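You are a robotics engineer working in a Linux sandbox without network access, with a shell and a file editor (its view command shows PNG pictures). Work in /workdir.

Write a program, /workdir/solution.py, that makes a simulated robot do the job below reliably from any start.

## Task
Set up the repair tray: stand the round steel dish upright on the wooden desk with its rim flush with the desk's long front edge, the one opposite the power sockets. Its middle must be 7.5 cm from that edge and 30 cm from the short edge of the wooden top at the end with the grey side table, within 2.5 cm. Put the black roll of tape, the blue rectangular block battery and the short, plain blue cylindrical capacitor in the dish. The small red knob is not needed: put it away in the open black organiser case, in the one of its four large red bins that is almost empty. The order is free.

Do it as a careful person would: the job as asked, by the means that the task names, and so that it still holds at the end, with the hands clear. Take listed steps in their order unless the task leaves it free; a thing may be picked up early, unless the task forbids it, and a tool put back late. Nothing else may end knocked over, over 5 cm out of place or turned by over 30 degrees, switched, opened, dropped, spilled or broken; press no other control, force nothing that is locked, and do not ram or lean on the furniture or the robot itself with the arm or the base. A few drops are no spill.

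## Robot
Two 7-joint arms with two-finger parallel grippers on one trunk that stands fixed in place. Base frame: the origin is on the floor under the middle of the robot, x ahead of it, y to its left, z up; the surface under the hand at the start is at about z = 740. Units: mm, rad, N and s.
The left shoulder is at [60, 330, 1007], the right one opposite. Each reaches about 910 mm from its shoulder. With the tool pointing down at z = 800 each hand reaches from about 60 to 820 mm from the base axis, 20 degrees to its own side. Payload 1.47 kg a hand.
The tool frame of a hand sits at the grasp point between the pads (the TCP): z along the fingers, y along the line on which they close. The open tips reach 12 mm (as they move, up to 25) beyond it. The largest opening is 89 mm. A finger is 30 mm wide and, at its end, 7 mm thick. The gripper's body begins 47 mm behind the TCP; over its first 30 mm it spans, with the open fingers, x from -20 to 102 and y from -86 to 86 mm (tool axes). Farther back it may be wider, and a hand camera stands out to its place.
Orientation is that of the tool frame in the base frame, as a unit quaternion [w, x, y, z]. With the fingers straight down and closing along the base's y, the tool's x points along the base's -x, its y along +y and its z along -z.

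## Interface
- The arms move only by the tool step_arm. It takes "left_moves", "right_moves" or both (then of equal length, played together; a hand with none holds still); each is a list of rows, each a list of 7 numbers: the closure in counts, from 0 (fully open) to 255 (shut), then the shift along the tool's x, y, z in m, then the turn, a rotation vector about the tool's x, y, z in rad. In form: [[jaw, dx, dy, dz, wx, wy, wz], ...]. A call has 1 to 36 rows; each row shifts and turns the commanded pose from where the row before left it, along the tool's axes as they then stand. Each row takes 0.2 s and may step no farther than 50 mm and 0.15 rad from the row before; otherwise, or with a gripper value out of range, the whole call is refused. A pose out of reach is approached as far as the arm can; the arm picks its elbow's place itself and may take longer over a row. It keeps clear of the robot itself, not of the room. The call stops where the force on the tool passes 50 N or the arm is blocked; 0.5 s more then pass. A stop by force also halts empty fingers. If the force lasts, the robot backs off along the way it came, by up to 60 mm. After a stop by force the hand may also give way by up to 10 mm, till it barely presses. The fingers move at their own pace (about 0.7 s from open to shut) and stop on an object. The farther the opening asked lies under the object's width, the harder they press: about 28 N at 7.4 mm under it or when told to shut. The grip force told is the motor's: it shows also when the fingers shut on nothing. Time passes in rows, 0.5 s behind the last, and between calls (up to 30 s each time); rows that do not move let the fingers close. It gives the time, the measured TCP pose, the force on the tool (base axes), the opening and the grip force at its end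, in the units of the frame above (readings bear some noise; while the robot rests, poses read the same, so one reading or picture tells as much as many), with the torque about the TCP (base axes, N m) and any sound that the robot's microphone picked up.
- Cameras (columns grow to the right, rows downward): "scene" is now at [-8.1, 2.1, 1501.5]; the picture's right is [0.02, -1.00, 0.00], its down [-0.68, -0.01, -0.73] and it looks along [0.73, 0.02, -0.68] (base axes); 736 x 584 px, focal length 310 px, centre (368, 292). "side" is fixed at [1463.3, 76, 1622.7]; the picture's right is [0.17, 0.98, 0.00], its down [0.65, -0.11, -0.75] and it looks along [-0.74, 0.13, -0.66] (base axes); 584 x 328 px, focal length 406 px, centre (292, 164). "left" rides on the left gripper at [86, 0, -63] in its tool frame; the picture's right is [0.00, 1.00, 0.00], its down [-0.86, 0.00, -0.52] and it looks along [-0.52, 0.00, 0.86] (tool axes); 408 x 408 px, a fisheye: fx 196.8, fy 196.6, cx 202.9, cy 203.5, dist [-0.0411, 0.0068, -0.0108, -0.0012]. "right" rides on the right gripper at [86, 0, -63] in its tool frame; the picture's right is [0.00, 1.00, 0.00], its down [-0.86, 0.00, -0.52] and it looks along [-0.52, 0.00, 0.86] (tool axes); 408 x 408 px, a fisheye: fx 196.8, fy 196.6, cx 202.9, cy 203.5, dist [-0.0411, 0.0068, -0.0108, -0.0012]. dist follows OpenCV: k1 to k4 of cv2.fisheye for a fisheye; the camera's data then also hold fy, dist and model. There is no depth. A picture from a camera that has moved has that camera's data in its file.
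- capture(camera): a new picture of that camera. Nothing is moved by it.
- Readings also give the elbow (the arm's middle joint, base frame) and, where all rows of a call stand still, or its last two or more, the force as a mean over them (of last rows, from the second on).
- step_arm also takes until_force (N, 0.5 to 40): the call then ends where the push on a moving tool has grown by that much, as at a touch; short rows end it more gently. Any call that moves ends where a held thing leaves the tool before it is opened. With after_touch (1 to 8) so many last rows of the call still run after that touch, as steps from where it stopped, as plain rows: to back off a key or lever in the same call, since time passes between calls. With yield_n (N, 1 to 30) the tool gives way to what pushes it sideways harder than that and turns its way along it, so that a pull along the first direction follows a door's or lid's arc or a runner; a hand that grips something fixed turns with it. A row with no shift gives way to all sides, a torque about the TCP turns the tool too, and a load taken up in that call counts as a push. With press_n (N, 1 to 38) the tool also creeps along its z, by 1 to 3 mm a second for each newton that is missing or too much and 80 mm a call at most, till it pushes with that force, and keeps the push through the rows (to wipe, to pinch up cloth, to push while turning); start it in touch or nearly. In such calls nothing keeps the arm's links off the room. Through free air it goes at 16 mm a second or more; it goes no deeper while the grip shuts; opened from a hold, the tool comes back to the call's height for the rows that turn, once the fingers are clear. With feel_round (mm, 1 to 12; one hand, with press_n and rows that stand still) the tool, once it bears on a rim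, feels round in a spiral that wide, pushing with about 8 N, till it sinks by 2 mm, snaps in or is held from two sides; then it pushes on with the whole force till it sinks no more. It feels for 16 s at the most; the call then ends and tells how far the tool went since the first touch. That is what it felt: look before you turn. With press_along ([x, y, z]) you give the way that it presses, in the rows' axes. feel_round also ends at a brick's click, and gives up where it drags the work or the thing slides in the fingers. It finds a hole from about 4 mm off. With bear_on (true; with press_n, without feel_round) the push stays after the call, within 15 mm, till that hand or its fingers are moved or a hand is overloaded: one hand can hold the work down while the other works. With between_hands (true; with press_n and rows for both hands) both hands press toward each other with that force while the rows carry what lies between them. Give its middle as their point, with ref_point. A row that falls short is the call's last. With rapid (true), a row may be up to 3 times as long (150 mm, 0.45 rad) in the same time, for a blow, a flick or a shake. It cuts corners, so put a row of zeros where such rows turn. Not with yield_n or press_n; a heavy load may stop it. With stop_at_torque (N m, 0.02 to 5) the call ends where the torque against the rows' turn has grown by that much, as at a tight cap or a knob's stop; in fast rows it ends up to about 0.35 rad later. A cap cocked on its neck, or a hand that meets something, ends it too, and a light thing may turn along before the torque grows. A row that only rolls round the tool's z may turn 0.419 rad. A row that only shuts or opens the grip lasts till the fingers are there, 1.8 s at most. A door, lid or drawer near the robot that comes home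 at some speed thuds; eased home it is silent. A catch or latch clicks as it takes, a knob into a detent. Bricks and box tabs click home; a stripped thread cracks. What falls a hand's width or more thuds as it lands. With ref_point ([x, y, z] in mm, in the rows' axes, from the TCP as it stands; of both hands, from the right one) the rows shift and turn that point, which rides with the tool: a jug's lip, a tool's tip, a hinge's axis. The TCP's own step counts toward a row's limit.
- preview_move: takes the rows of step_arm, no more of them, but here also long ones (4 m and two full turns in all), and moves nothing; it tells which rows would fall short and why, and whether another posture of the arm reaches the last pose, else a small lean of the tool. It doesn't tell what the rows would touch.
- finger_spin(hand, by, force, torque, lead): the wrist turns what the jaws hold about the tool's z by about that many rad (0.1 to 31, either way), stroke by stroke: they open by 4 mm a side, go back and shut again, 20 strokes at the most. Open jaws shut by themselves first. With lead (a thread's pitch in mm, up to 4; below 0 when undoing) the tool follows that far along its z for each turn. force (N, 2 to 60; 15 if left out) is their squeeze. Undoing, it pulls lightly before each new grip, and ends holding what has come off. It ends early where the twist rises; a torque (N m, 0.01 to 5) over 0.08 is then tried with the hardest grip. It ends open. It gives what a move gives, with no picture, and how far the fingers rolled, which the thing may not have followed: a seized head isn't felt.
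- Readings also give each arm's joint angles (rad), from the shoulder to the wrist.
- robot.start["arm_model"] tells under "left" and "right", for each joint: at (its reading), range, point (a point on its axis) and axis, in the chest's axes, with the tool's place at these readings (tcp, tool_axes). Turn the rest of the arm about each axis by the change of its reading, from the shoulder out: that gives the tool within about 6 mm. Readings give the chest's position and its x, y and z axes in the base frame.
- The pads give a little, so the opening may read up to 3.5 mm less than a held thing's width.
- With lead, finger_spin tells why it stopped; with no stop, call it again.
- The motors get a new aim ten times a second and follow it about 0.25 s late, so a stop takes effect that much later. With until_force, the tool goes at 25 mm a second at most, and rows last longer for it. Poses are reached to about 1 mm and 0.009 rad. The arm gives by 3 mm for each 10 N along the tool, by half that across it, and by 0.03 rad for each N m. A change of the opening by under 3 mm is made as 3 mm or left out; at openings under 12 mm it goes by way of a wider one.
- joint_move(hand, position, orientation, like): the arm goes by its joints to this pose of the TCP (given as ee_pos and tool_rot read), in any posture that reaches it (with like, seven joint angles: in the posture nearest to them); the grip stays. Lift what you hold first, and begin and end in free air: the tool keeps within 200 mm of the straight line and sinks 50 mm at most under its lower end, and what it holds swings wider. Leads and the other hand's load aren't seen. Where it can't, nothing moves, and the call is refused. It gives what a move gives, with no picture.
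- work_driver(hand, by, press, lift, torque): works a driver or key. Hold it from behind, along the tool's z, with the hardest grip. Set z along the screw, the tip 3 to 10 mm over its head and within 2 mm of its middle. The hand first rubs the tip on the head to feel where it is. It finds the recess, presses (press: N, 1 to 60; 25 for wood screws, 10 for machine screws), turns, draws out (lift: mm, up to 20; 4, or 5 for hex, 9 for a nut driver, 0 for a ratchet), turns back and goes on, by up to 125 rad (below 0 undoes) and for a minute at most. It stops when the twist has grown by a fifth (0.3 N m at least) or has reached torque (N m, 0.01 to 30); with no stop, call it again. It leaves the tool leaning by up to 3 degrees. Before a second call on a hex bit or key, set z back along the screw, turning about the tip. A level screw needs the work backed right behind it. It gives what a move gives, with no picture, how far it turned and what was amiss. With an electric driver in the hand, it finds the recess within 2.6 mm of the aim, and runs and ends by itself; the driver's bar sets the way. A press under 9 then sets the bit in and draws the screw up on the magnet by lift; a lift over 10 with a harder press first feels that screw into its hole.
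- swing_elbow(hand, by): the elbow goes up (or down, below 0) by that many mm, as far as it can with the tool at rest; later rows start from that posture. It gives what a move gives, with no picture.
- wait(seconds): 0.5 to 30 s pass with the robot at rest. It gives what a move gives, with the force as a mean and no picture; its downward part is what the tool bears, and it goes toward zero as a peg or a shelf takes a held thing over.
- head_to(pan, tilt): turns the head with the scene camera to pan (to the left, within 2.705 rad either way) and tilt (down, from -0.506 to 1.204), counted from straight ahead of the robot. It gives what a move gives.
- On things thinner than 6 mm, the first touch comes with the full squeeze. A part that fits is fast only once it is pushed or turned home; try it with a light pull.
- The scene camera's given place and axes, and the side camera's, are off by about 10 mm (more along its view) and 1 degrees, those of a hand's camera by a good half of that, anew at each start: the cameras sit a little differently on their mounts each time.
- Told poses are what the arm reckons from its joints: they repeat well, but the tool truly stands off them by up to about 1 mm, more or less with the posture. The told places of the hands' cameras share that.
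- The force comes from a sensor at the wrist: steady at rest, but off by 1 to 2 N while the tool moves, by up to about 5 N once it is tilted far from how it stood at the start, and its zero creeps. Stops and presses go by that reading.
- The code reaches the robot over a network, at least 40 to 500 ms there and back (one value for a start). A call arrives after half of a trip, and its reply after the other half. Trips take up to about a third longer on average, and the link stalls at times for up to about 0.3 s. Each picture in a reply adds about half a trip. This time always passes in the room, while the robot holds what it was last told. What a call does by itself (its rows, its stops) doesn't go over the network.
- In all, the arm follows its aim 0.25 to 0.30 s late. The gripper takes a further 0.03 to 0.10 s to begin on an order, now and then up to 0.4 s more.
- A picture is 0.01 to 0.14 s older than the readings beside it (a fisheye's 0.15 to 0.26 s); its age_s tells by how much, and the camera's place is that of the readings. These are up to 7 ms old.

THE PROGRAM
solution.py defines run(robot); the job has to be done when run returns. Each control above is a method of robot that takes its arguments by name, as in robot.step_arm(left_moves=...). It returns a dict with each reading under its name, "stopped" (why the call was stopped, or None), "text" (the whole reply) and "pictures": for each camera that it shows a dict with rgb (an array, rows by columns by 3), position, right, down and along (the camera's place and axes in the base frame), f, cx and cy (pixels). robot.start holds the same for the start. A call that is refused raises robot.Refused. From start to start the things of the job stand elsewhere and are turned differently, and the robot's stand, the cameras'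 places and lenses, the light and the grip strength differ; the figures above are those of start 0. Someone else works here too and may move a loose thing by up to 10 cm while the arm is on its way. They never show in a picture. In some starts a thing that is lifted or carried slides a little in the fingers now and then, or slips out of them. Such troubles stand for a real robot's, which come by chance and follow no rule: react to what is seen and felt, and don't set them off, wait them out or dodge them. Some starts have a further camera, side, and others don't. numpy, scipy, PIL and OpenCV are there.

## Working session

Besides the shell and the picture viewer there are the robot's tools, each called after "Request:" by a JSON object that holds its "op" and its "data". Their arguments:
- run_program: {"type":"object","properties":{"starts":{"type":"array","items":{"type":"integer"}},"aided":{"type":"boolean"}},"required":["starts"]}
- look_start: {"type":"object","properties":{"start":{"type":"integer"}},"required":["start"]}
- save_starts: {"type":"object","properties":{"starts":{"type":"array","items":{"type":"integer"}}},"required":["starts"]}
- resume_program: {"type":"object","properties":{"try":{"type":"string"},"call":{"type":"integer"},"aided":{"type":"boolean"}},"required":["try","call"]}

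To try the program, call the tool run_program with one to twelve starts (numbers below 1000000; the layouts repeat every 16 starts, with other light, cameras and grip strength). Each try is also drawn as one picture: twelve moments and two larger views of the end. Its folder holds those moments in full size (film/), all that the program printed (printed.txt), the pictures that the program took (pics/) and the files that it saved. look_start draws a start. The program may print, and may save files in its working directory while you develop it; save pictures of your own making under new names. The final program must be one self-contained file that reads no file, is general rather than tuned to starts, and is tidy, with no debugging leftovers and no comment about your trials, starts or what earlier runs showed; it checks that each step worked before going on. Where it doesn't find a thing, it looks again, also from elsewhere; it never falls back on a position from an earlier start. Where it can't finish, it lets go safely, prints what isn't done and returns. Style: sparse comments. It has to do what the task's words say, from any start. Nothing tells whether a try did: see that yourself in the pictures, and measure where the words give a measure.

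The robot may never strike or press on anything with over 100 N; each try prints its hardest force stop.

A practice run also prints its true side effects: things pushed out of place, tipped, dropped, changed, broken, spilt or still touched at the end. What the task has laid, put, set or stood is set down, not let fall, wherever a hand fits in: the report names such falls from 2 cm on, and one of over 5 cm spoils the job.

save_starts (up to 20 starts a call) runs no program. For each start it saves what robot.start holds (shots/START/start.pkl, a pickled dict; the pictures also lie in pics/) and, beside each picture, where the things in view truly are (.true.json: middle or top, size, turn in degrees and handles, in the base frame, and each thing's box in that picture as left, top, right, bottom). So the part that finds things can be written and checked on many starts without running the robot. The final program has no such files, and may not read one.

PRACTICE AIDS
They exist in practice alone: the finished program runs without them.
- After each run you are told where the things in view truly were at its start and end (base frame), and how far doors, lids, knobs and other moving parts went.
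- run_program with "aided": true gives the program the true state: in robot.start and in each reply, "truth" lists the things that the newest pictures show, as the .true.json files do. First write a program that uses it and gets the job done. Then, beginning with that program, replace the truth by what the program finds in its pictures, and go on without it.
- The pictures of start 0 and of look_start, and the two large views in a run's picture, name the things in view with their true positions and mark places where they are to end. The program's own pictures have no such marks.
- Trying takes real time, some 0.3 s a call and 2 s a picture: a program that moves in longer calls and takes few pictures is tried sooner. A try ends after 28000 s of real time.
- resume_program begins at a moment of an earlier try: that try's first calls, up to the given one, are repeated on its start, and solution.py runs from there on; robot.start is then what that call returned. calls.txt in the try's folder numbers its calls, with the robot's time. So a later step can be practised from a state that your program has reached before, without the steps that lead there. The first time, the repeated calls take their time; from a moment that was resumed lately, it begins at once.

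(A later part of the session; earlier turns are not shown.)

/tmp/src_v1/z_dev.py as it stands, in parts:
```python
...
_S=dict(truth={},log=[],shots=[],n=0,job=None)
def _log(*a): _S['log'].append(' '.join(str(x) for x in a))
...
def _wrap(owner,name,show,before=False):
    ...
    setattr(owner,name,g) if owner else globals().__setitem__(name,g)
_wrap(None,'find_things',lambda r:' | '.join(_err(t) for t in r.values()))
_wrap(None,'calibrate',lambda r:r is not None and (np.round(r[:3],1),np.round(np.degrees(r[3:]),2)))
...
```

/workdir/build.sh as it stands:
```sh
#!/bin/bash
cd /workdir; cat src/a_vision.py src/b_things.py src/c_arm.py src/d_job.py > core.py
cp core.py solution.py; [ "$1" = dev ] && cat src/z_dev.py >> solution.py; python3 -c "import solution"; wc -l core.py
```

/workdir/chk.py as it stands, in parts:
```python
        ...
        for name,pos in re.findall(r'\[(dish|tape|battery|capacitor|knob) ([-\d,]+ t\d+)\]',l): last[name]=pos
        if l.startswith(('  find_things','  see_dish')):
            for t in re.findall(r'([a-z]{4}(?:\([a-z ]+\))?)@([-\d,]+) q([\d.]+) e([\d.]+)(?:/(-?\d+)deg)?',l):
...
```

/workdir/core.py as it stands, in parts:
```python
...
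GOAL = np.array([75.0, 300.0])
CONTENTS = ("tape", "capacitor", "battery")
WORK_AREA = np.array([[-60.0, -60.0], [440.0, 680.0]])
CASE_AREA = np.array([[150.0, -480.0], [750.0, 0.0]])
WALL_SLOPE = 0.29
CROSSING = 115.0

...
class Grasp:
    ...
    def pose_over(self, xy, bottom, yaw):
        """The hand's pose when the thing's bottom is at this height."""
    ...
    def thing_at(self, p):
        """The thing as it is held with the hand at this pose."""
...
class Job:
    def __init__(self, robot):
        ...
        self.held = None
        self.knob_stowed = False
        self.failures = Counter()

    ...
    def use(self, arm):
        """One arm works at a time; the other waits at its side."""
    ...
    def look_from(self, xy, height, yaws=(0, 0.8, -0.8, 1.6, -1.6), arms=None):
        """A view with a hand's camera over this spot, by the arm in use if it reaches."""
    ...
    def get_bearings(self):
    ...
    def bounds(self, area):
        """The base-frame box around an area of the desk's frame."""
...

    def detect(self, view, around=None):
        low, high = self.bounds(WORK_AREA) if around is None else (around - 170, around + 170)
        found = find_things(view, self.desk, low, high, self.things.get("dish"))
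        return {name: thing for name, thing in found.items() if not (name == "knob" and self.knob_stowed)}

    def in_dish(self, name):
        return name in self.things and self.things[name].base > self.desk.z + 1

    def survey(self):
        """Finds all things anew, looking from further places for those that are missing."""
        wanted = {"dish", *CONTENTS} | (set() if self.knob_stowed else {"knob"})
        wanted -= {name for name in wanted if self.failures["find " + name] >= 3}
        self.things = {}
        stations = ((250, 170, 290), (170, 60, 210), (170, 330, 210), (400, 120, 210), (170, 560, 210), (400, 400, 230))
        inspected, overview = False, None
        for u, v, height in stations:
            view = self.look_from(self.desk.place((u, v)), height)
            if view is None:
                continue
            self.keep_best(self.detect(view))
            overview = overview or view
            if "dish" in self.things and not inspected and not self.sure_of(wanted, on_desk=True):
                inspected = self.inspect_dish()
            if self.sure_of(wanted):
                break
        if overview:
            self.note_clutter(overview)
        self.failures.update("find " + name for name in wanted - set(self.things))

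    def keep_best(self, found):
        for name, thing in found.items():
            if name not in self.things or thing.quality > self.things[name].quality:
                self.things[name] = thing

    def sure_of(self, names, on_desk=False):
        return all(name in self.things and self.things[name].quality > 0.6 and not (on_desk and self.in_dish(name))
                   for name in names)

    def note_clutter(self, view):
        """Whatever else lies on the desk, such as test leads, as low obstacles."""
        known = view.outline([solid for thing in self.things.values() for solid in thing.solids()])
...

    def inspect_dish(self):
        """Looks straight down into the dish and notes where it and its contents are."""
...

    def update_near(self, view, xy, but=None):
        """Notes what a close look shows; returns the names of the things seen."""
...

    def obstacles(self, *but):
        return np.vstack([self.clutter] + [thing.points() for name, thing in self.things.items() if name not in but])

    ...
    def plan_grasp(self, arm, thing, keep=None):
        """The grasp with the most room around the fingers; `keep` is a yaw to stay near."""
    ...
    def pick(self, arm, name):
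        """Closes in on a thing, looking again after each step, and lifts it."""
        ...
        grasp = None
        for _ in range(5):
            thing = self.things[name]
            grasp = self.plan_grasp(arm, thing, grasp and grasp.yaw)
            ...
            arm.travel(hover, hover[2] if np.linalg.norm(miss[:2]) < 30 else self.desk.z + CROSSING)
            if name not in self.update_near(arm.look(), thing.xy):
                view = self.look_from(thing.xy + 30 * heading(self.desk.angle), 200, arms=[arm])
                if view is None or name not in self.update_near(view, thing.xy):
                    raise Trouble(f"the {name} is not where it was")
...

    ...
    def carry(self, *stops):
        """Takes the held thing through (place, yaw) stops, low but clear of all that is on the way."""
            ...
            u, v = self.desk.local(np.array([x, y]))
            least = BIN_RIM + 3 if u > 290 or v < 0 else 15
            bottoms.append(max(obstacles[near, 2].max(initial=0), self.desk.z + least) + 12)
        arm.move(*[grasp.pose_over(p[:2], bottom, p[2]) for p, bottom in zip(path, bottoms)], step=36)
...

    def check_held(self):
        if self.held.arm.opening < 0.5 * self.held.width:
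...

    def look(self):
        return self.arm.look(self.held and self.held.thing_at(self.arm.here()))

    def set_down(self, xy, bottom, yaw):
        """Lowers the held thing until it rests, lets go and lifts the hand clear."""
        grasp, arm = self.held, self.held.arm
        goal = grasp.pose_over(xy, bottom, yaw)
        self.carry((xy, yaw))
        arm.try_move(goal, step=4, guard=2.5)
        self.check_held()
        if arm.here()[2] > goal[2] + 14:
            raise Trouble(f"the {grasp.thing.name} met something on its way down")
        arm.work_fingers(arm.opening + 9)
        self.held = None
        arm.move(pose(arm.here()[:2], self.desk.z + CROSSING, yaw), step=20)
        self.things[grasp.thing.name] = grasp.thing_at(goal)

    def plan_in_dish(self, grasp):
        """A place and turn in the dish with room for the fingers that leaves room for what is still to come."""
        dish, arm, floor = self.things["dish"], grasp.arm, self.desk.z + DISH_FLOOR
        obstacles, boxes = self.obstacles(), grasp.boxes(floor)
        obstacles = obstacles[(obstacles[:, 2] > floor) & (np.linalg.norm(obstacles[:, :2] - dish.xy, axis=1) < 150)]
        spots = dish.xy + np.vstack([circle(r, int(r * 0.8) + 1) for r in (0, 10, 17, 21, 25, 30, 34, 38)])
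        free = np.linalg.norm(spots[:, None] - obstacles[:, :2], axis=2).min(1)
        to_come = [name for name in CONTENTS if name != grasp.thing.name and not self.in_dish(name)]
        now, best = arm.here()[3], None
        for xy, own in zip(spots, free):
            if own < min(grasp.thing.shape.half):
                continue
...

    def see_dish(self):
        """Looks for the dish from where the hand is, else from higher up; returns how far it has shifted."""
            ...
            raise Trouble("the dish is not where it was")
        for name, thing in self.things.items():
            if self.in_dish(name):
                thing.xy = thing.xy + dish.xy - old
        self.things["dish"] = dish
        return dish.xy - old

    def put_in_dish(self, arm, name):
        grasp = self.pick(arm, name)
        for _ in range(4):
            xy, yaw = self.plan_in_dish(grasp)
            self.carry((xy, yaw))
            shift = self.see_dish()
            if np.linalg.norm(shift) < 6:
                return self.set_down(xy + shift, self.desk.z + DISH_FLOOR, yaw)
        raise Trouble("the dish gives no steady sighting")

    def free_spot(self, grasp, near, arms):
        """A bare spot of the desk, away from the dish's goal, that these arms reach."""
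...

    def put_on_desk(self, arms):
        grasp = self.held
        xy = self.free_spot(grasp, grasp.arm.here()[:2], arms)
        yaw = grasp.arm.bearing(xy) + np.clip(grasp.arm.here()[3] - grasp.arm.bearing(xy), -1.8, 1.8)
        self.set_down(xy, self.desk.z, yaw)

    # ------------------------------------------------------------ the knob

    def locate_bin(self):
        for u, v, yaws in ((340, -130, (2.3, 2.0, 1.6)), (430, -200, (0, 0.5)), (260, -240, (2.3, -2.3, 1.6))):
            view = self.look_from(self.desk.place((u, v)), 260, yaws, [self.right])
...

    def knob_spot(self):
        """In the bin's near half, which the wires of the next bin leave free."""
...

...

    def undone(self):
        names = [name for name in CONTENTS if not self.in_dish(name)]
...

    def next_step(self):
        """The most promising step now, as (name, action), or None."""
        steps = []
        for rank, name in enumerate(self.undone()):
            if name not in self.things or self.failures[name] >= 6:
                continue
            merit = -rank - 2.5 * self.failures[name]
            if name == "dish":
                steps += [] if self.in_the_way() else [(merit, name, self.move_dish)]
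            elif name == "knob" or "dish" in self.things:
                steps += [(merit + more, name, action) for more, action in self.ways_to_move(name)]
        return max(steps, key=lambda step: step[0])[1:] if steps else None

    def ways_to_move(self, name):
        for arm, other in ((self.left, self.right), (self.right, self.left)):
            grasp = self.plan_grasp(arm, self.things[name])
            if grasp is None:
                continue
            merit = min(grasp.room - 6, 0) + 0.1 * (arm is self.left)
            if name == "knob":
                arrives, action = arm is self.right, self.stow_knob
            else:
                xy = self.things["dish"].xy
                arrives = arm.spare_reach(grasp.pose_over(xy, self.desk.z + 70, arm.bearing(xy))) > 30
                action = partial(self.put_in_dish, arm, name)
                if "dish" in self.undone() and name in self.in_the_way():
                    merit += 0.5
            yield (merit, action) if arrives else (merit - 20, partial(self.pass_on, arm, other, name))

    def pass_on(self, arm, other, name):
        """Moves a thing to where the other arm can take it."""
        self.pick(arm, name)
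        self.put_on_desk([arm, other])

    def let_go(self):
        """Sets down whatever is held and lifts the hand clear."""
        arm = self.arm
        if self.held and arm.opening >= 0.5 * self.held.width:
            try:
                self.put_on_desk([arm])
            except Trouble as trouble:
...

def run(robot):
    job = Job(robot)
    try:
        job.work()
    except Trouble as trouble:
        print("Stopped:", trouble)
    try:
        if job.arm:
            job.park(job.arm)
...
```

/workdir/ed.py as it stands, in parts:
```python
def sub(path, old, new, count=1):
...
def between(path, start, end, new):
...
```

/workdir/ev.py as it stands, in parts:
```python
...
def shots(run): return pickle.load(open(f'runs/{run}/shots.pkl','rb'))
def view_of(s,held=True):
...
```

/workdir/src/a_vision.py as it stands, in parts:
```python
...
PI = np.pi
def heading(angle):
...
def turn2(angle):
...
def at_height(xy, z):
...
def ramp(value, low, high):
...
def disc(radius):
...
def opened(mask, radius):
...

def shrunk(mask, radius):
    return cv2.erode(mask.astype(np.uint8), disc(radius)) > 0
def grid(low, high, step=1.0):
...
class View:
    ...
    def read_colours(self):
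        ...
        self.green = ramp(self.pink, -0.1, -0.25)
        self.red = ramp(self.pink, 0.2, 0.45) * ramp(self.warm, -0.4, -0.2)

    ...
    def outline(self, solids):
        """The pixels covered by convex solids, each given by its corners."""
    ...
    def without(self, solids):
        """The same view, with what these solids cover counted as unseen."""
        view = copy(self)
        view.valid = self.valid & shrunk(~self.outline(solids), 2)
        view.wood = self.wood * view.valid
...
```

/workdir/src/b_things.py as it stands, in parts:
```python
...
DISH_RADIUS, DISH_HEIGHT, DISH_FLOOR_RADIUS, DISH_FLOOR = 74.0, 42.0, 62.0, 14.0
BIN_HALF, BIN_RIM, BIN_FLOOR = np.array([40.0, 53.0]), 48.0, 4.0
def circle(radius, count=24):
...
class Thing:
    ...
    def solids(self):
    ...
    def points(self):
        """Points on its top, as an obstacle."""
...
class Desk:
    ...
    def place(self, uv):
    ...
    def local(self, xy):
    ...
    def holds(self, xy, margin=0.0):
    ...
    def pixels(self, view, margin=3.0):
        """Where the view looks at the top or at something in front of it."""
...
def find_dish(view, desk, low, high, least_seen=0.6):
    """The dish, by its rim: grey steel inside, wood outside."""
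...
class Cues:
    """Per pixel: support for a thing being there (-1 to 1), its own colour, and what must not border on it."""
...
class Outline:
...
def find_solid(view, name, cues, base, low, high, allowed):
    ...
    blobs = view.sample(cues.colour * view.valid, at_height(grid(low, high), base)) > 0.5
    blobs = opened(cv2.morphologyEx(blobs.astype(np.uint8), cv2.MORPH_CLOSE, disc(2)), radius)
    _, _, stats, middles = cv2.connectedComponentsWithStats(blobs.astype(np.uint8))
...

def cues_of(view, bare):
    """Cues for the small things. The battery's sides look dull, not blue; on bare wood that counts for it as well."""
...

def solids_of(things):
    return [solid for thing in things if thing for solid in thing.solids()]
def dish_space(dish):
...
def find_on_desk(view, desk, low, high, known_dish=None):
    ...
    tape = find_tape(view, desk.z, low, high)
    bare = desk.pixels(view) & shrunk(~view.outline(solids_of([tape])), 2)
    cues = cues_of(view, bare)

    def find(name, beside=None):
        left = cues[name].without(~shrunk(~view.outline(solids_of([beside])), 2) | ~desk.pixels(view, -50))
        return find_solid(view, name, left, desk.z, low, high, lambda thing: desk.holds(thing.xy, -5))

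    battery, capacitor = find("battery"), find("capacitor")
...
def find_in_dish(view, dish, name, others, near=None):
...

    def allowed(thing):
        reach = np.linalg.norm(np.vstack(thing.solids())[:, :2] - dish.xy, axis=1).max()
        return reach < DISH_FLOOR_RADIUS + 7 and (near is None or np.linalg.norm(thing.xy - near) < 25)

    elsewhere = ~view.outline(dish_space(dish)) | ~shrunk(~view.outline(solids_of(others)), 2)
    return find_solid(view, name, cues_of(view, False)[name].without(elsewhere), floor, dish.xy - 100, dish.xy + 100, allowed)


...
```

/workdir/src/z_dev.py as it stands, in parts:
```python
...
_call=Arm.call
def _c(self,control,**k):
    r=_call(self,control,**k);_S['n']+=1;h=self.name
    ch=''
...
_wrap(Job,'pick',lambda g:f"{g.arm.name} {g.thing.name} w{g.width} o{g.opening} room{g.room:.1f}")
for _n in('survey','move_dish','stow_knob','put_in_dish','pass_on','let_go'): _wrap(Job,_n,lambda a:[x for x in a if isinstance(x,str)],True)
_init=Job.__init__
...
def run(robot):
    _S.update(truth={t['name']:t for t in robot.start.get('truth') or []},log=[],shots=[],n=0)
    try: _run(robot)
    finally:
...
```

View /workdir/view/sheet.png

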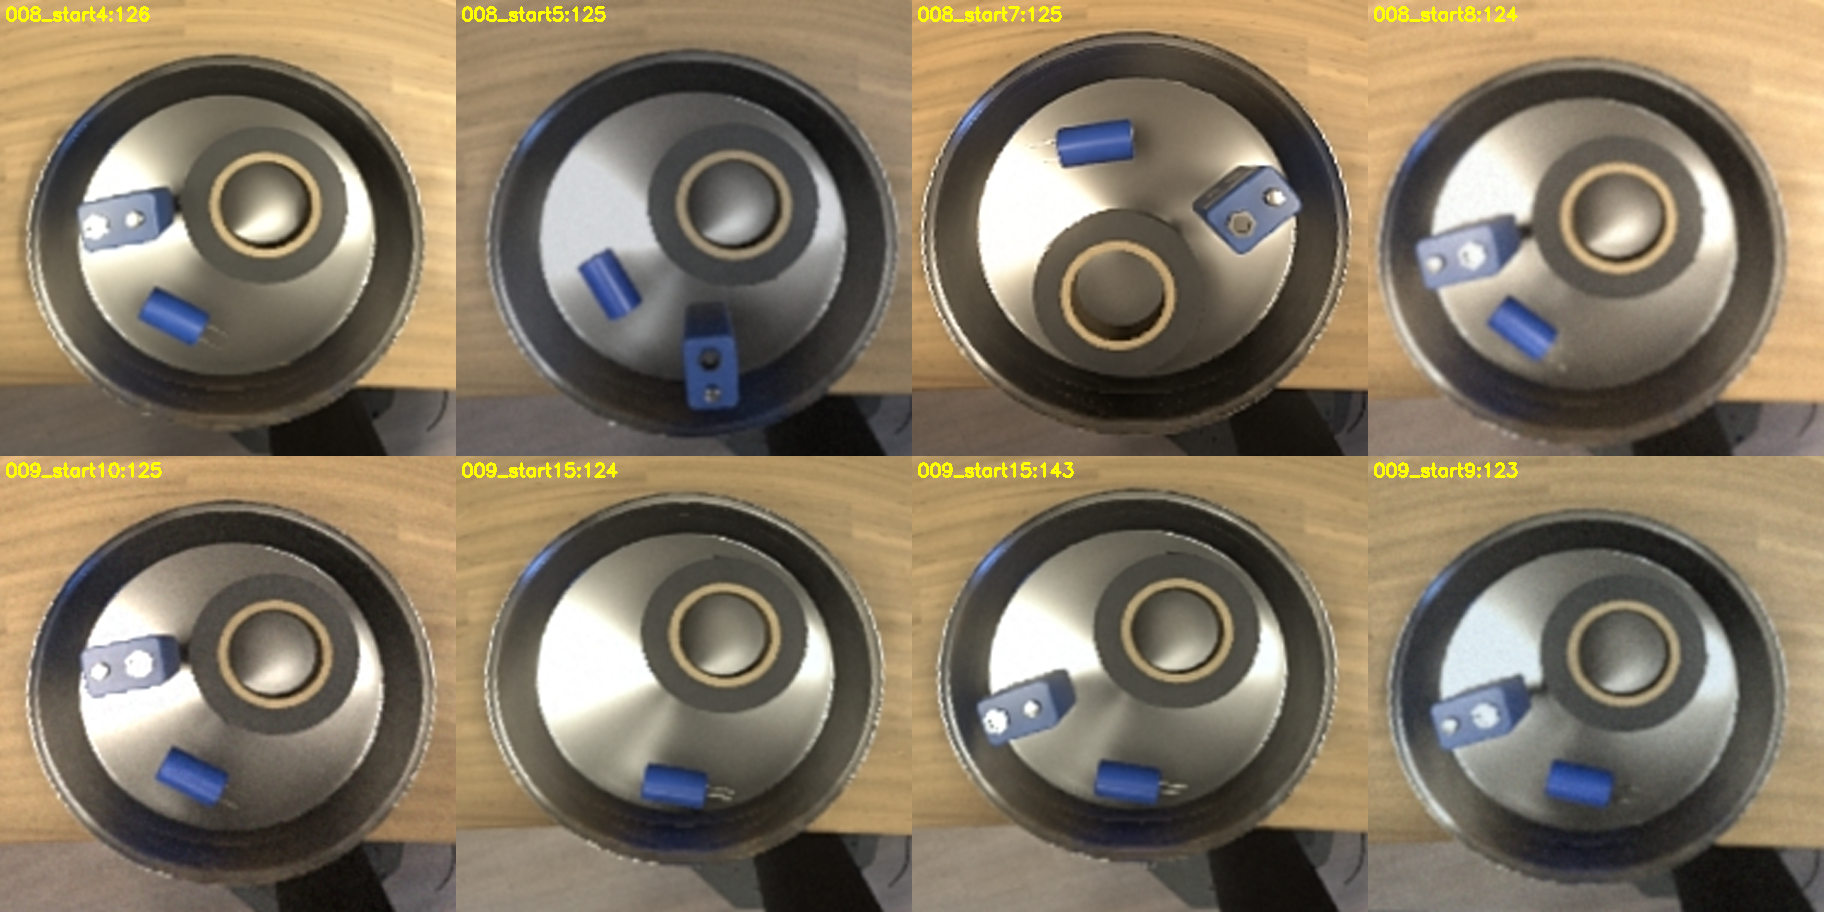

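```bash
cd /workdir && python - <<'EOF'
from ev import *
ims=[]
for a in '008_start4:126 008_start5:125 008_start7:125 009_start10:125 009_start15:143 009_start9:123'.split():
    run,n=a.split(':'); s={s['n']:s for s in shots(run)}[int(n)]
    v=view_of(s)
    c=lambda x,lo,hi: cv2.applyColorMap(np.uint8(255*ramp(x,lo,hi))[25:215,105:295],cv2.COLORMAP_TURBO)
    ims.append(np.vstack([c(-v.warm,0,1.6),c(v.light,-2,1)]))
im=cv2.resize(np.hstack(ims),None,fx=1.6,fy=1.6)
bar=cv2.applyColorMap(np.uint8(np.tile(np.repeat(np.arange(16)*16+8,im.shape[1]//16),(16,1))),cv2.COLORMAP_TURBO)
cv2.imwrite('view/sheet.png',np.vstack([im,bar]))
EOF
```

```text
(no output)
```

View /workdir/view/sheet.png

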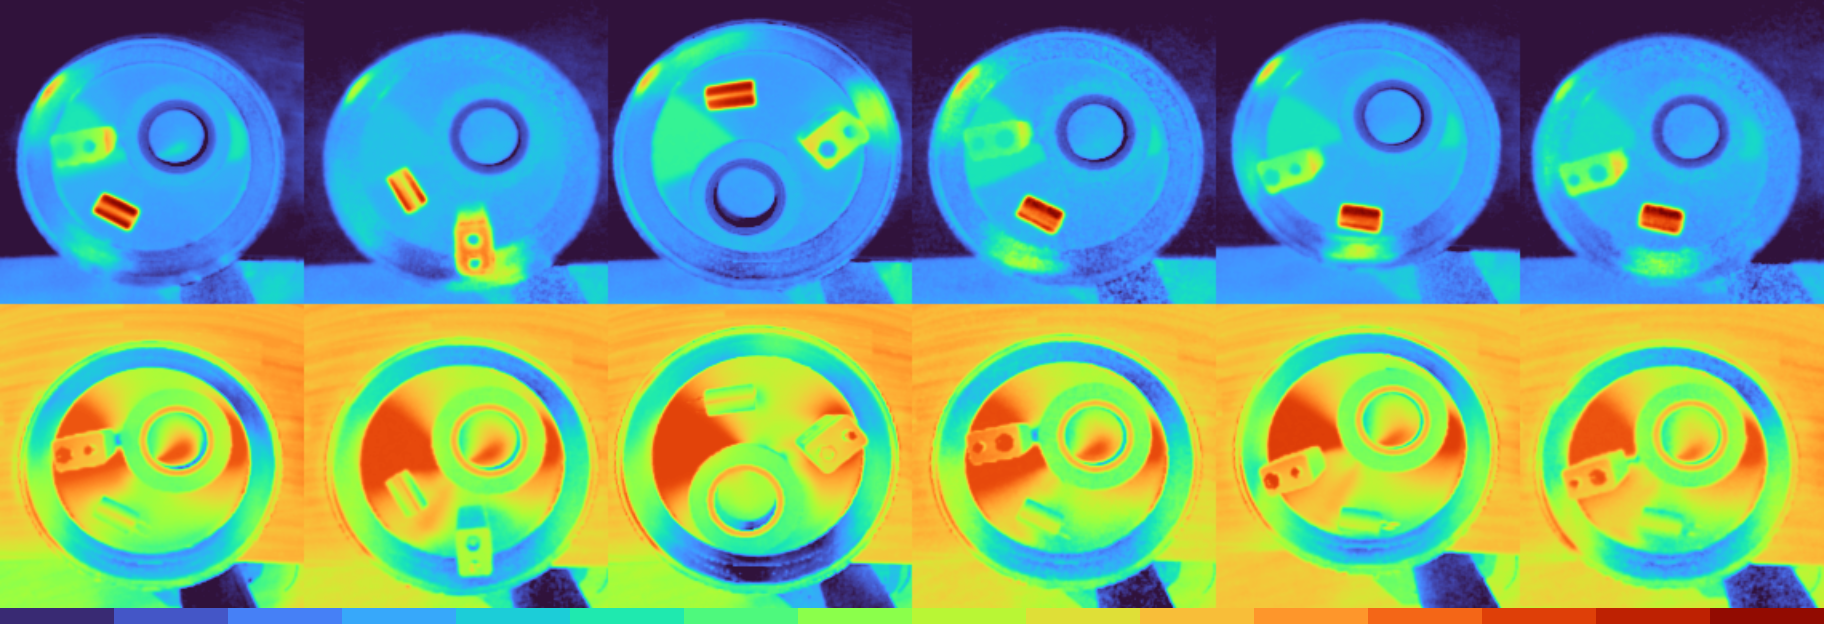

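```bash
cd /workdir && python - <<'EOF'
from ed import *
sub('a_vision.py','''def shrunk(mask''','''def closed(image, radius):
    return cv2.morphologyEx(np.asarray(image, np.float32), cv2.MORPH_CLOSE, disc(radius))


def grown(mask, radius):
    return cv2.dilate(mask.astype(np.uint8), disc(radius)) > 0


def shrunk(mask''')
sub('a_vision.py','self.valid & shrunk(~self.outline(solids), 2)','self.valid & ~grown(self.outline(solids), 2)')
sub('b_things.py','blobs = opened(cv2.morphologyEx(blobs.astype(np.uint8), cv2.MORPH_CLOSE, disc(2)), radius)','blobs = opened(closed(blobs, 2), radius)')
between('b_things.py','def cues_of','def solids_of','''def cues_on_wood(view, bare):
    """The battery's sides look dull, not blue; against bare wood that counts for it as well."""
    blue = np.where(bare, ramp(-view.warm, 0.5, 0.75), ramp(-view.warm, 0.65, 0.85)) * view.plain
    tint = np.maximum(ramp(-view.warm, 0.2, 0.45), ramp(-view.warm, 0.03, 0.2) * ramp(view.light, -0.3, -0.6))
    dull = closed(tint * view.plain * (1 - view.red), 2)
    support = blue + (1 - blue) * (dull * np.where(bare, 1.7, 0.95 * ramp(view.light, -0.1, -0.6)) - 1)
    foreign = np.where(bare, (1 - view.wood) * (1 - view.red) + view.green, blue)
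    return {"battery": Cues(support, blue, foreign), "capacitor": Cues(support, view.deep_blue, foreign),
            "knob": Cues(2 * view.red - 1, view.red, np.where(bare, 1 - view.wood, view.red) + view.green)}


def cues_on_steel(view, dish):
    """Highlights on the steel are brighter than the things, and their mirror images in the wall are darker."""
    steel = np.median(view.warm[view.outline(dish.solids())])
    lit = ramp(view.light, -1.1, -0.8)
    blue = closed(ramp(steel - view.warm - np.maximum(view.light - 0.3, 0), 0.15, 0.3) * view.plain * lit, 4)
    support = 2 * blue - lit
    return {"battery": Cues(support, blue, blue), "capacitor": Cues(support, view.deep_blue * lit, blue),
            "knob": Cues(2 * view.red * lit - 1, view.red * lit, view.red * lit)}


''')
sub('a_vision.py','''        self.red = ramp(''','''        self.plain = (1 - self.green) * ramp(self.pink, 0.9, 0.7)
        self.deep_blue = ramp(-self.warm, 0.8, 1.05) * self.plain
        self.red = ramp(''')
sub('b_things.py','cues = cues_of(view, bare)','cues = cues_on_wood(view, bare)')
sub('b_things.py','cues_of(view, False)[name]','cues_on_steel(view, dish)[name]')
sub('b_things.py','''    elsewhere = ~view.outline(dish_space(dish)) | ~shrunk(~view.outline(solids_of(others)), 2)''','''    elsewhere = ~view.outline(dish_space(dish)) | grown(view.outline(solids_of(others)), 2)''')
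sub('b_things.py','''    bare = desk.pixels(view) & shrunk(~view.outline(solids_of([tape])), 2)''','''    bare = desk.pixels(view) & ~grown(view.outline(solids_of([tape])), 2)''')
sub('b_things.py','''    def find(name, beside=None):
        left = cues[name].without(~shrunk(~view.outline(solids_of([beside])), 2) | ~desk.pixels(view, -50))
        return find_solid(view, name, left, desk.z, low, high, lambda thing: desk.holds(thing.xy, -5))
''','''    def allowed(thing):
        return desk.holds(thing.xy, -5) and np.linalg.norm(thing.xy - view.place[:2]) < 1.25 * (view.place[2] - desk.z)

    def find(name, beside=None):
        left = cues[name].without(grown(view.outline(solids_of([beside])), 2) | ~desk.pixels(view, -50))
        return find_solid(view, name, left, desk.z, low, high, allowed)
''')
sub('z_dev.py',"_wrap(None,'find_things'","_wrap(None,'find_in_dish',_err)\n_wrap(None,'find_on_desk'")
EOF
sed -i "s/'  find_things'/'  find_on_desk','  find_in_dish'/" chk.py
./build.sh dev; export OMP_NUM_THREADS=1; time python t_all.py 007 008 009
```

```text
1261 core.py
007_start0 {'n': 39, 'in': 7} #84 dish(upright) q0.75 e8 d136; #143 IN batt(standing) q0.82 e10
007_start1 {'n': 74, 'in': 15} #97 dish(upright) q0.86 e8 d133; #100 dish(upright) q0.83 e14 d140
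007_start2 {'n': 41, 'in': 8} #52 dish(upright) q0.67 e12 d136
008_start3 {'n': 36, 'in': 6} #91 capa(standing) q0.74 e1 d135; #129 IN batt(standing) q0.94 e6
008_start4 {'n': 33, 'in': 7} 
008_start5 {'n': 33, 'in': 7} #106 IN batt(standing) q0.88 e9; #125 IN batt(standing) q0.88 e9
008_start6 {'n': 36, 'in': 6} 
008_start7 {'n': 34, 'in': 7} 
008_start8 {'n': 33, 'in': 6} #70 batt(on edge) q0.83 e14 d156
009_start10 {'n': 33, 'in': 7} #31 batt(standing) q0.88 e6 d221; #50 batt(standing) q0.87 e6 d220
009_start11 {'n': 33, 'in': 7} 
009_start12 {'n': 33, 'in': 7} #125 IN batt(standing) q0.92 e6
009_start13 {'n': 30, 'in': 7} 
009_start14 {'n': 33, 'in': 7} 
009_start15 {'n': 36, 'in': 7} 
009_start9 {'n': 34, 'in': 7} 
real	1m34.770s
user	2m56.193s
sys	0m6.232s
```

```bash
cd /workdir && python - <<'EOF'
from ed import *
sub('d_job.py','''WALL_SLOPE = 0.29
''','''LOOKOUTS = ((250, 170, 290), (170, 60, 210), (170, 330, 210), (400, 120, 210), (170, 560, 210), (400, 400, 230))
WALL_SLOPE = 0.29
''')
sub('d_job.py','''        self.knob_stowed = False
        self.failures''','''        self.lost_at = {}
        self.knob_stowed = False
        self.failures''')
between('d_job.py','    def detect(self','    def note_clutter','''    def detect(self, view, around=None):
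        """What the view shows on the desk, other than what has been put away."""
        low, high = self.bounds(WORK_AREA) if around is None else (around - 170, around + 170)
        found = find_on_desk(view, self.desk, low, high, self.things.get("dish"))
        return {name: thing for name, thing in found.items() if name in self.wanted() and not self.in_dish(name)}

    def wanted(self):
        return ["dish", *CONTENTS] + ["knob"] * (not self.knob_stowed)

    def in_dish(self, name):
        return name in self.things and self.things[name].base > self.desk.z + DISH_FLOOR / 2

    def contents(self):
        return [thing for name, thing in self.things.items() if self.in_dish(name)]

    def missing(self):
        """The things that are still worth looking for."""
        return [name for name in self.wanted() if self.failures["find " + name] < 3
                and not (name in self.things and (self.things[name].quality > 0.7 or self.in_dish(name)))]

    def keep_best(self, things):
        for thing in things:
            if thing and (thing.name not in self.things or thing.quality > self.things[thing.name].quality):
                self.things[thing.name] = thing

    def survey(self):
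        """Finds all things anew; for missing ones it looks from further places, and at last in the dish."""
        expected, old_dish, overview = self.contents(), self.things.get("dish"), None
        self.things = {}
        for u, v, height in LOOKOUTS:
            view = self.look_from(self.desk.place((u, v)), height)
            if view is None:
                continue
            overview = overview or view
            self.keep_best(self.detect(view).values())
            if expected and "dish" in self.things:
                self.check_contents(expected, old_dish)
                expected = []
            if not self.missing():
                break
        for view in self.views_into_dish() if self.missing() and "dish" in self.things else ():
            for name in self.missing():
                self.keep_best([find_in_dish(view, self.things["dish"], name, self.contents())])
            if not self.missing():
                break
        self.failures.update("find " + name for name in self.wanted() if name not in self.things)
        if overview:
            self.note_clutter(overview)

    def views_into_dish(self):
        for height, shift in ((200, (20, 0)), (180, (35, 40)), (180, (35, -40))):
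            view = self.look_from(self.desk.place(self.desk.local(self.things["dish"].xy) + shift), height)
            dish = view and find_dish(view, self.desk, self.things["dish"].xy - 130, self.things["dish"].xy + 130)
            if dish:
                self.things["dish"] = replace(dish, quality=1.0)
                yield view

    def check_contents(self, expected, old_dish):
        """Takes over those of the things put into the dish that are seen to be there."""
        for view in self.views_into_dish():
            dish = self.things["dish"]
            for thing in [replace(thing, xy=thing.xy + dish.xy - old_dish.xy) for thing in expected]:
                seen = None if self.in_dish(thing.name) else find_in_dish(view, dish, thing.name, self.contents(), thing.xy)
                if seen:
                    stands = seen.shape is thing.shape and seen.shape.label == "standing"
                    self.things[thing.name] = thing if stands and np.linalg.norm(seen.xy - thing.xy) < 12 else seen
            if len(self.contents()) == len(expected):
                return

''')
between('d_job.py','    def inspect_dish','    def obstacles','''    def sight(self, name, view):
        """Notes what a close look at a thing shows; returns whether the thing was seen."""
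        old = self.things[name]
        found = self.detect(view, old.xy)
        if self.in_dish(name):
            others = [thing for thing in self.contents() if thing is not old]
            found[name] = find_in_dish(view, self.things["dish"], name, others)
        self.things.update({key: thing for key, thing in found.items()
                            if thing and (key == name or (key != "dish" and thing.quality > 0.85))})
        return bool(found.get(name))

''')
sub('d_job.py','''            if name not in self.update_near(arm.look(), thing.xy):''','''            if not self.sight(name, self.look()):''')
sub('d_job.py','''name not in self.update_near(view, thing.xy):''','''not self.sight(name, view):''')
sub('d_job.py','self.desk.z + least) + 12)','self.desk.z + least) + 15)')
sub('d_job.py','least = BIN_RIM + 3 if u > 290 or v < 0 else 15','least = BIN_RIM if u > 290 or v < 0 else 12')
between('d_job.py','    def check_held','    def look(self)','''    def holding(self):
        return self.held is not None and self.arm.opening > 0.5 * self.held.width

    def check_held(self):
        if not self.holding():
            raise Trouble(f"the {self.held.thing.name} slipped out")

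''')
between('d_job.py','    def set_down','    def plan_in_dish','''    def set_down(self, xy, bottom, yaw):
        """Lowers the held thing until it rests and lets go. Keeps it and returns False if something is in the way."""
        grasp, arm = self.held, self.arm
        goal = grasp.pose_over(xy, bottom, yaw)
        self.carry((xy, yaw))
        arm.try_move(goal, step=4, guard=2.5)
        self.check_held()
        short = arm.here()[2] - goal[2]
        if short > 13:
            self.clutter = np.vstack([self.clutter, at_height(xy + circle(6, 6), bottom + short)])
            return False
        self.things[grasp.thing.name] = grasp.thing_at(goal)
        self.release()
        return True

    def release(self):
        self.arm.work_fingers(self.arm.opening + 9)
        self.held = None
        self.lift_clear()

    def lift_clear(self):
        here = self.arm.here()
        self.arm.move(backed_off(here, max(0, self.desk.z + CROSSING - here[2])), step=20)

''')
sub('d_job.py','''        for name, thing in self.things.items():
            if self.in_dish(name):
                thing.xy = thing.xy + dish.xy - old
''','''        for thing in self.contents():
            thing.xy = thing.xy + dish.xy - old
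''')
sub('d_job.py','''        for _ in range(4):
            xy, yaw = self.plan_in_dish(grasp)''','''        for _ in range(5):
            xy, yaw = self.plan_in_dish(grasp)''')
sub('d_job.py','''            if np.linalg.norm(shift) < 6:
                return self.set_down(xy + shift, self.desk.z + DISH_FLOOR, yaw)
        raise Trouble("the dish gives no steady sighting")
''','''            if np.linalg.norm(shift) < 6 and self.set_down(xy + shift, self.desk.z + DISH_FLOOR, yaw):
                return
        raise Trouble(f"no free place for the {name} was found in the dish")
''')
between('d_job.py','    def put_on_desk','    # ------------------------------------------------------------ the knob','''    def put_on_desk(self, arms):
        arm = self.arm
        for _ in range(2):
            xy = self.free_spot(self.held, arm.here()[:2], arms)
            yaw = arm.bearing(xy) + np.clip(arm.here()[3] - arm.bearing(xy), -1.8, 1.8)
            if self.set_down(xy, self.desk.z, yaw):
                return
        raise Trouble(f"the {self.held.thing.name} meets something above the desk")

''')
between('d_job.py','    def knob_spot','    def undone','''    def knob_spot(self, aside=0.0):
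        """In the bin's near half, which the wires of the next bin leave free."""
        middle, angle, _ = self.bin
        return middle + turn2(angle) @ [-10, aside], angle

    def stow_knob(self):
        self.locate_bin()
        self.pick(self.right, "knob")
        xy, yaw = self.knob_spot()
        self.carry((self.desk.place((self.desk.local(xy)[0] - 45, 20)), yaw), (xy, yaw))
        for aside in (0, 0, 12, -12):
            middle = self.desk.local(self.bin[0])
            self.bin = find_bin(self.look(), self.desk, middle - 170, middle + 170)
            if self.bin is None:
                raise Trouble("the bin is not where it was")
            planned, (xy, yaw) = xy, self.knob_spot(aside)
            if np.linalg.norm(xy - planned) < 30 and self.set_down(xy, self.desk.z + BIN_FLOOR, yaw):
                self.knob_stowed = True
                return
            self.carry((xy, yaw))
        raise Trouble("no free place for the knob was found in the bin")

    # ------------------------------------------------------------ the dish

    def rim_pose(self, centre, angle, turn):
        """The left hand pinching the dish's sloping wall, in the direction `angle` from its middle."""
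        out = heading(angle)
        yaw = angle + turn
        yaw -= 2 * PI * np.round((yaw - self.left.bearing(centre)) / (2 * PI))
        return pose(centre + 72.3 * out, self.desk.z + 42.5, yaw, WALL_SLOPE * np.array([-out[1], out[0]]))

    def plan_rim_grip(self, goal, keep=None):
        dish, everything = self.things["dish"], self.obstacles("dish")
        around = self.obstacles("dish", *[thing.name for thing in self.contents()])
        boxes, best = hand_boxes(0, 30, self.desk.z + 14), None
        for angle in np.arange(24) * PI / 12:
            for turn in (-PI / 2, PI / 2):
                start = self.rim_pose(dish.xy, angle, turn)
                room = min(clearance(boxes, dish.xy + 68 * heading(angle), start[3], everything),
                           clearance(boxes, goal + 68 * heading(angle), start[3], around))
                reach = min(map(self.left.spare_reach, (start, start + np.r_[goal - dish.xy, 0, 0, 0, 0])))
                merit = min(room, 15) + min(reach, 120) / 20 + 4 * ((angle, turn) == keep)
                if reach > 10 and room > -self.failures["dish"] and (best is None or merit > best[0]):
                    best = merit, angle, turn
        if best is None:
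            raise Trouble("there is no room to grip the dish")
        return best[1:]

    def in_the_way(self, goal, margin=0.0):
        """The things on the desk that the dish would run into, or come to stand within `margin` of."""
        way, names = np.linspace(self.things["dish"].xy, goal, 20), []
        for name, thing in self.things.items():
            gaps = np.linalg.norm(way[:, None] - thing.points()[:, :2], axis=2).min(1) - DISH_RADIUS
            if name != "dish" and not self.in_dish(name) and (gaps.min() < min(gaps[0] - 1, 8) or gaps[-1] < margin):
                names.append(name)
        return names

    def move_dish(self, goal):
        arm, grip = self.use(self.left), None
        arm.set_opening(30)
        for _ in range(4):
            grip = self.plan_rim_grip(goal, grip)
            arm.travel(backed_off(self.rim_pose(self.things["dish"].xy, *grip), 55), self.desk.z + CROSSING)
            if np.linalg.norm(self.see_dish()) < 6:
                break
        else:
            raise Trouble("the dish gives no steady sighting")
        if self.in_the_way(goal):
            raise Trouble("something is in the dish's way")
        hold = self.rim_pose(self.things["dish"].xy, *grip)
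        rest, lift = hold + np.r_[goal - self.things["dish"].xy, 0, 0, 0, 0], np.array([0, 0, 14, 0, 0, 0])
        arm.move(backed_off(hold, 40))
        arm.move(hold, step=5, guard=3)
        arm.work_fingers(0)
        if not 1.5 < arm.opening < 12:
            raise Trouble("the fingers missed the dish")
        arm.move(hold + lift, step=7)
        arm.move(rest + lift, step=15)
        arm.try_move(rest, step=3, guard=6)
        arm.work_fingers(26)
        self.lift_clear()

    def shift_dish_from(self, xy):
        """Moves the dish away from a place beside it, to see or reach what lies there."""
        dish = self.things["dish"]
        spots = [spot for spot in self.desk.place(grid((80, 190), (200, 500), 15).reshape(-1, 2))
                 if np.linalg.norm(spot - xy) > DISH_RADIUS + 60 and (spot - dish.xy) @ (xy - dish.xy) < 0
                 and not self.in_the_way(spot, 10)]
        if not spots:
            raise Trouble("there is no room to shift the dish")
        self.move_dish(min(spots, key=lambda spot: np.linalg.norm(spot - dish.xy) - 0.5 * np.linalg.norm(spot - xy)))

    # ------------------------------------------------------------ the whole

    def dish_offset(self):
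        return np.linalg.norm(self.things["dish"].xy - self.desk.place(GOAL)) if "dish" in self.things else np.inf

''')
between('d_job.py','    def next_step','def run(robot)','''    def next_step(self):
        """The most promising step now, as (name, action), or None."""
        steps = [(merit - rank - 2.5 * max(self.failures[name] - 1, 0), name, action)
                 for rank, name in enumerate(self.undone()) if self.failures[name] < 6
                 for merit, action in self.ways_to_do(name)]
        return max(steps, key=lambda step: step[0])[1:] if steps else None

    def beside_dish(self, xy):
        return "dish" in self.things and np.linalg.norm(xy - self.things["dish"].xy) < DISH_RADIUS + 55

    def ways_to_do(self, name):
        """The actions that bring a thing nearer to its place, each with its merit."""
        if name not in self.things:
            if name in self.lost_at and self.beside_dish(self.lost_at[name]) and self.failures["find " + name] == 1:
                yield 10, partial(self.shift_dish_from, self.lost_at[name])
        elif name == "dish":
            goal = self.desk.place(GOAL)
            if not self.in_the_way(goal):
                yield -30 * bool(self.in_the_way(goal, 30)), partial(self.move_dish, goal)
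        elif name == "knob" or "dish" in self.things:
            thing = self.things[name]
            if self.beside_dish(thing.xy) and not self.in_dish(name):
                yield 3 * self.failures[name] - 6, partial(self.shift_dish_from, thing.xy)
            for arm, other in ((self.left, self.right), (self.right, self.left)):
                grasp = self.plan_grasp(arm, thing)
                if grasp is None:
                    continue
                merit = min(grasp.room - 5, 0) + 0.1 * (arm is self.left)
                if name == "knob":
                    arrives, action = arm is self.right, self.stow_knob
                else:
                    xy = self.things["dish"].xy
                    arrives = arm.spare_reach(grasp.pose_over(xy, self.desk.z + 70, arm.bearing(xy))) > 30
                    action = partial(self.put_in_dish, arm, name)
                yield (merit, action) if arrives else (merit - 20, partial(self.pass_on, arm, other, name))

    def pass_on(self, arm, other, name):
        """Moves a thing to where the other arm can take it."""
        self.pick(arm, name)
        self.put_on_desk([arm, other])

    def let_go(self):
        """Sets down whatever is held and lifts the hand clear."""
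        arm = self.arm
        if self.holding():
            attempt(self.put_on_desk, [arm])
        if self.holding():
            arm.try_move(self.held.pose_over(arm.here()[:2], self.desk.z, arm.here()[3]), step=4, guard=3)
        elif self.held:
            self.lost_at[self.held.thing.name] = arm.here()[:2]
        self.held = None
        if arm.jaw == 255:
            arm.work_fingers(arm.opening + 16)
        self.lift_clear()

    def work(self):
        self.get_bearings()
        for _ in range(24):
            name = "survey"
            try:
                self.survey()
                step = self.next_step()
                if step:
                    name, action = step
                    action()
                elif all(name in self.things for name in self.missing()):
                    return
            except Trouble as trouble:
                print("Trouble:", trouble)
                self.failures[name] += 1
                attempt(self.let_go)


def attempt(action, *arguments):
    try:
        action(*arguments)
    except Trouble as trouble:
        print("Trouble:", trouble)


''')
between('d_job.py','def run(robot)',None,'''def run(robot):
    job = Job(robot)
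    attempt(job.work)
    if job.arm:
        attempt(job.park, job.arm)
    undone = job.undone()
    print("Not done: " + ", ".join(undone) if undone else f"Done; the dish is {job.dish_offset():.0f} mm from its place.")
''')
sub('z_dev.py',"'move_dish','stow_knob'","'move_dish','shift_dish_from','stow_knob'")
sub('z_dev.py','''def _c(self,control,**k):
''','''def _gremlin(self,k):
    j=_S['job'];rows=k.get(self.name+'_moves')
    if not(_DROPS and rows and j.held and len(rows)>3 and 'until_force' not in k and self.jaw==255): return
    who=[f.name for f in _tb.extract_stack()];name=j.held.thing.name
    if 'put_in_dish' not in who or 'set_down' in who or _S['drops'][name]>=_DROPS: return
    _S['drops'][name]+=1
    at=max(1,len(rows)-int(_S['rng'].integers(2,6)))
    for r in rows[at:]: r[0]=int(max(0,(88.8-j.held.width-25)/0.348))
    rows+=[[rows[-1][0],0,0,0,0,0,0]]*2+[[255,0,0,0,0,0,0]]*5
    _log('!!DROP',name,at,len(rows)-7)
def _c(self,control,**k):
    _gremlin(self,k)
''')
sub('z_dev.py','log=[],shots=[],n=0)\n    try',"log=[],shots=[],n=0,drops=Counter(),rng=np.random.default_rng(int(robot.start['pictures']['left']['rgb'].sum())))\n    try")
EOF
cat > build.sh <<'EOF'
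#!/bin/bash
cd /workdir; cat src/a_vision.py src/b_things.py src/c_arm.py src/d_job.py > core.py
cp core.py solution.py; [ "$1" = dev ] && { echo "_DROPS=${2:-0}" >> solution.py; cat src/z_dev.py >> solution.py; }; python3 -c "import solution"; wc -l core.py
EOF
./build.sh dev 1; python -m pyflakes core.py 2>&1 | head
```

```text
1313 core.py
python3.13: No module named pyflakes
```

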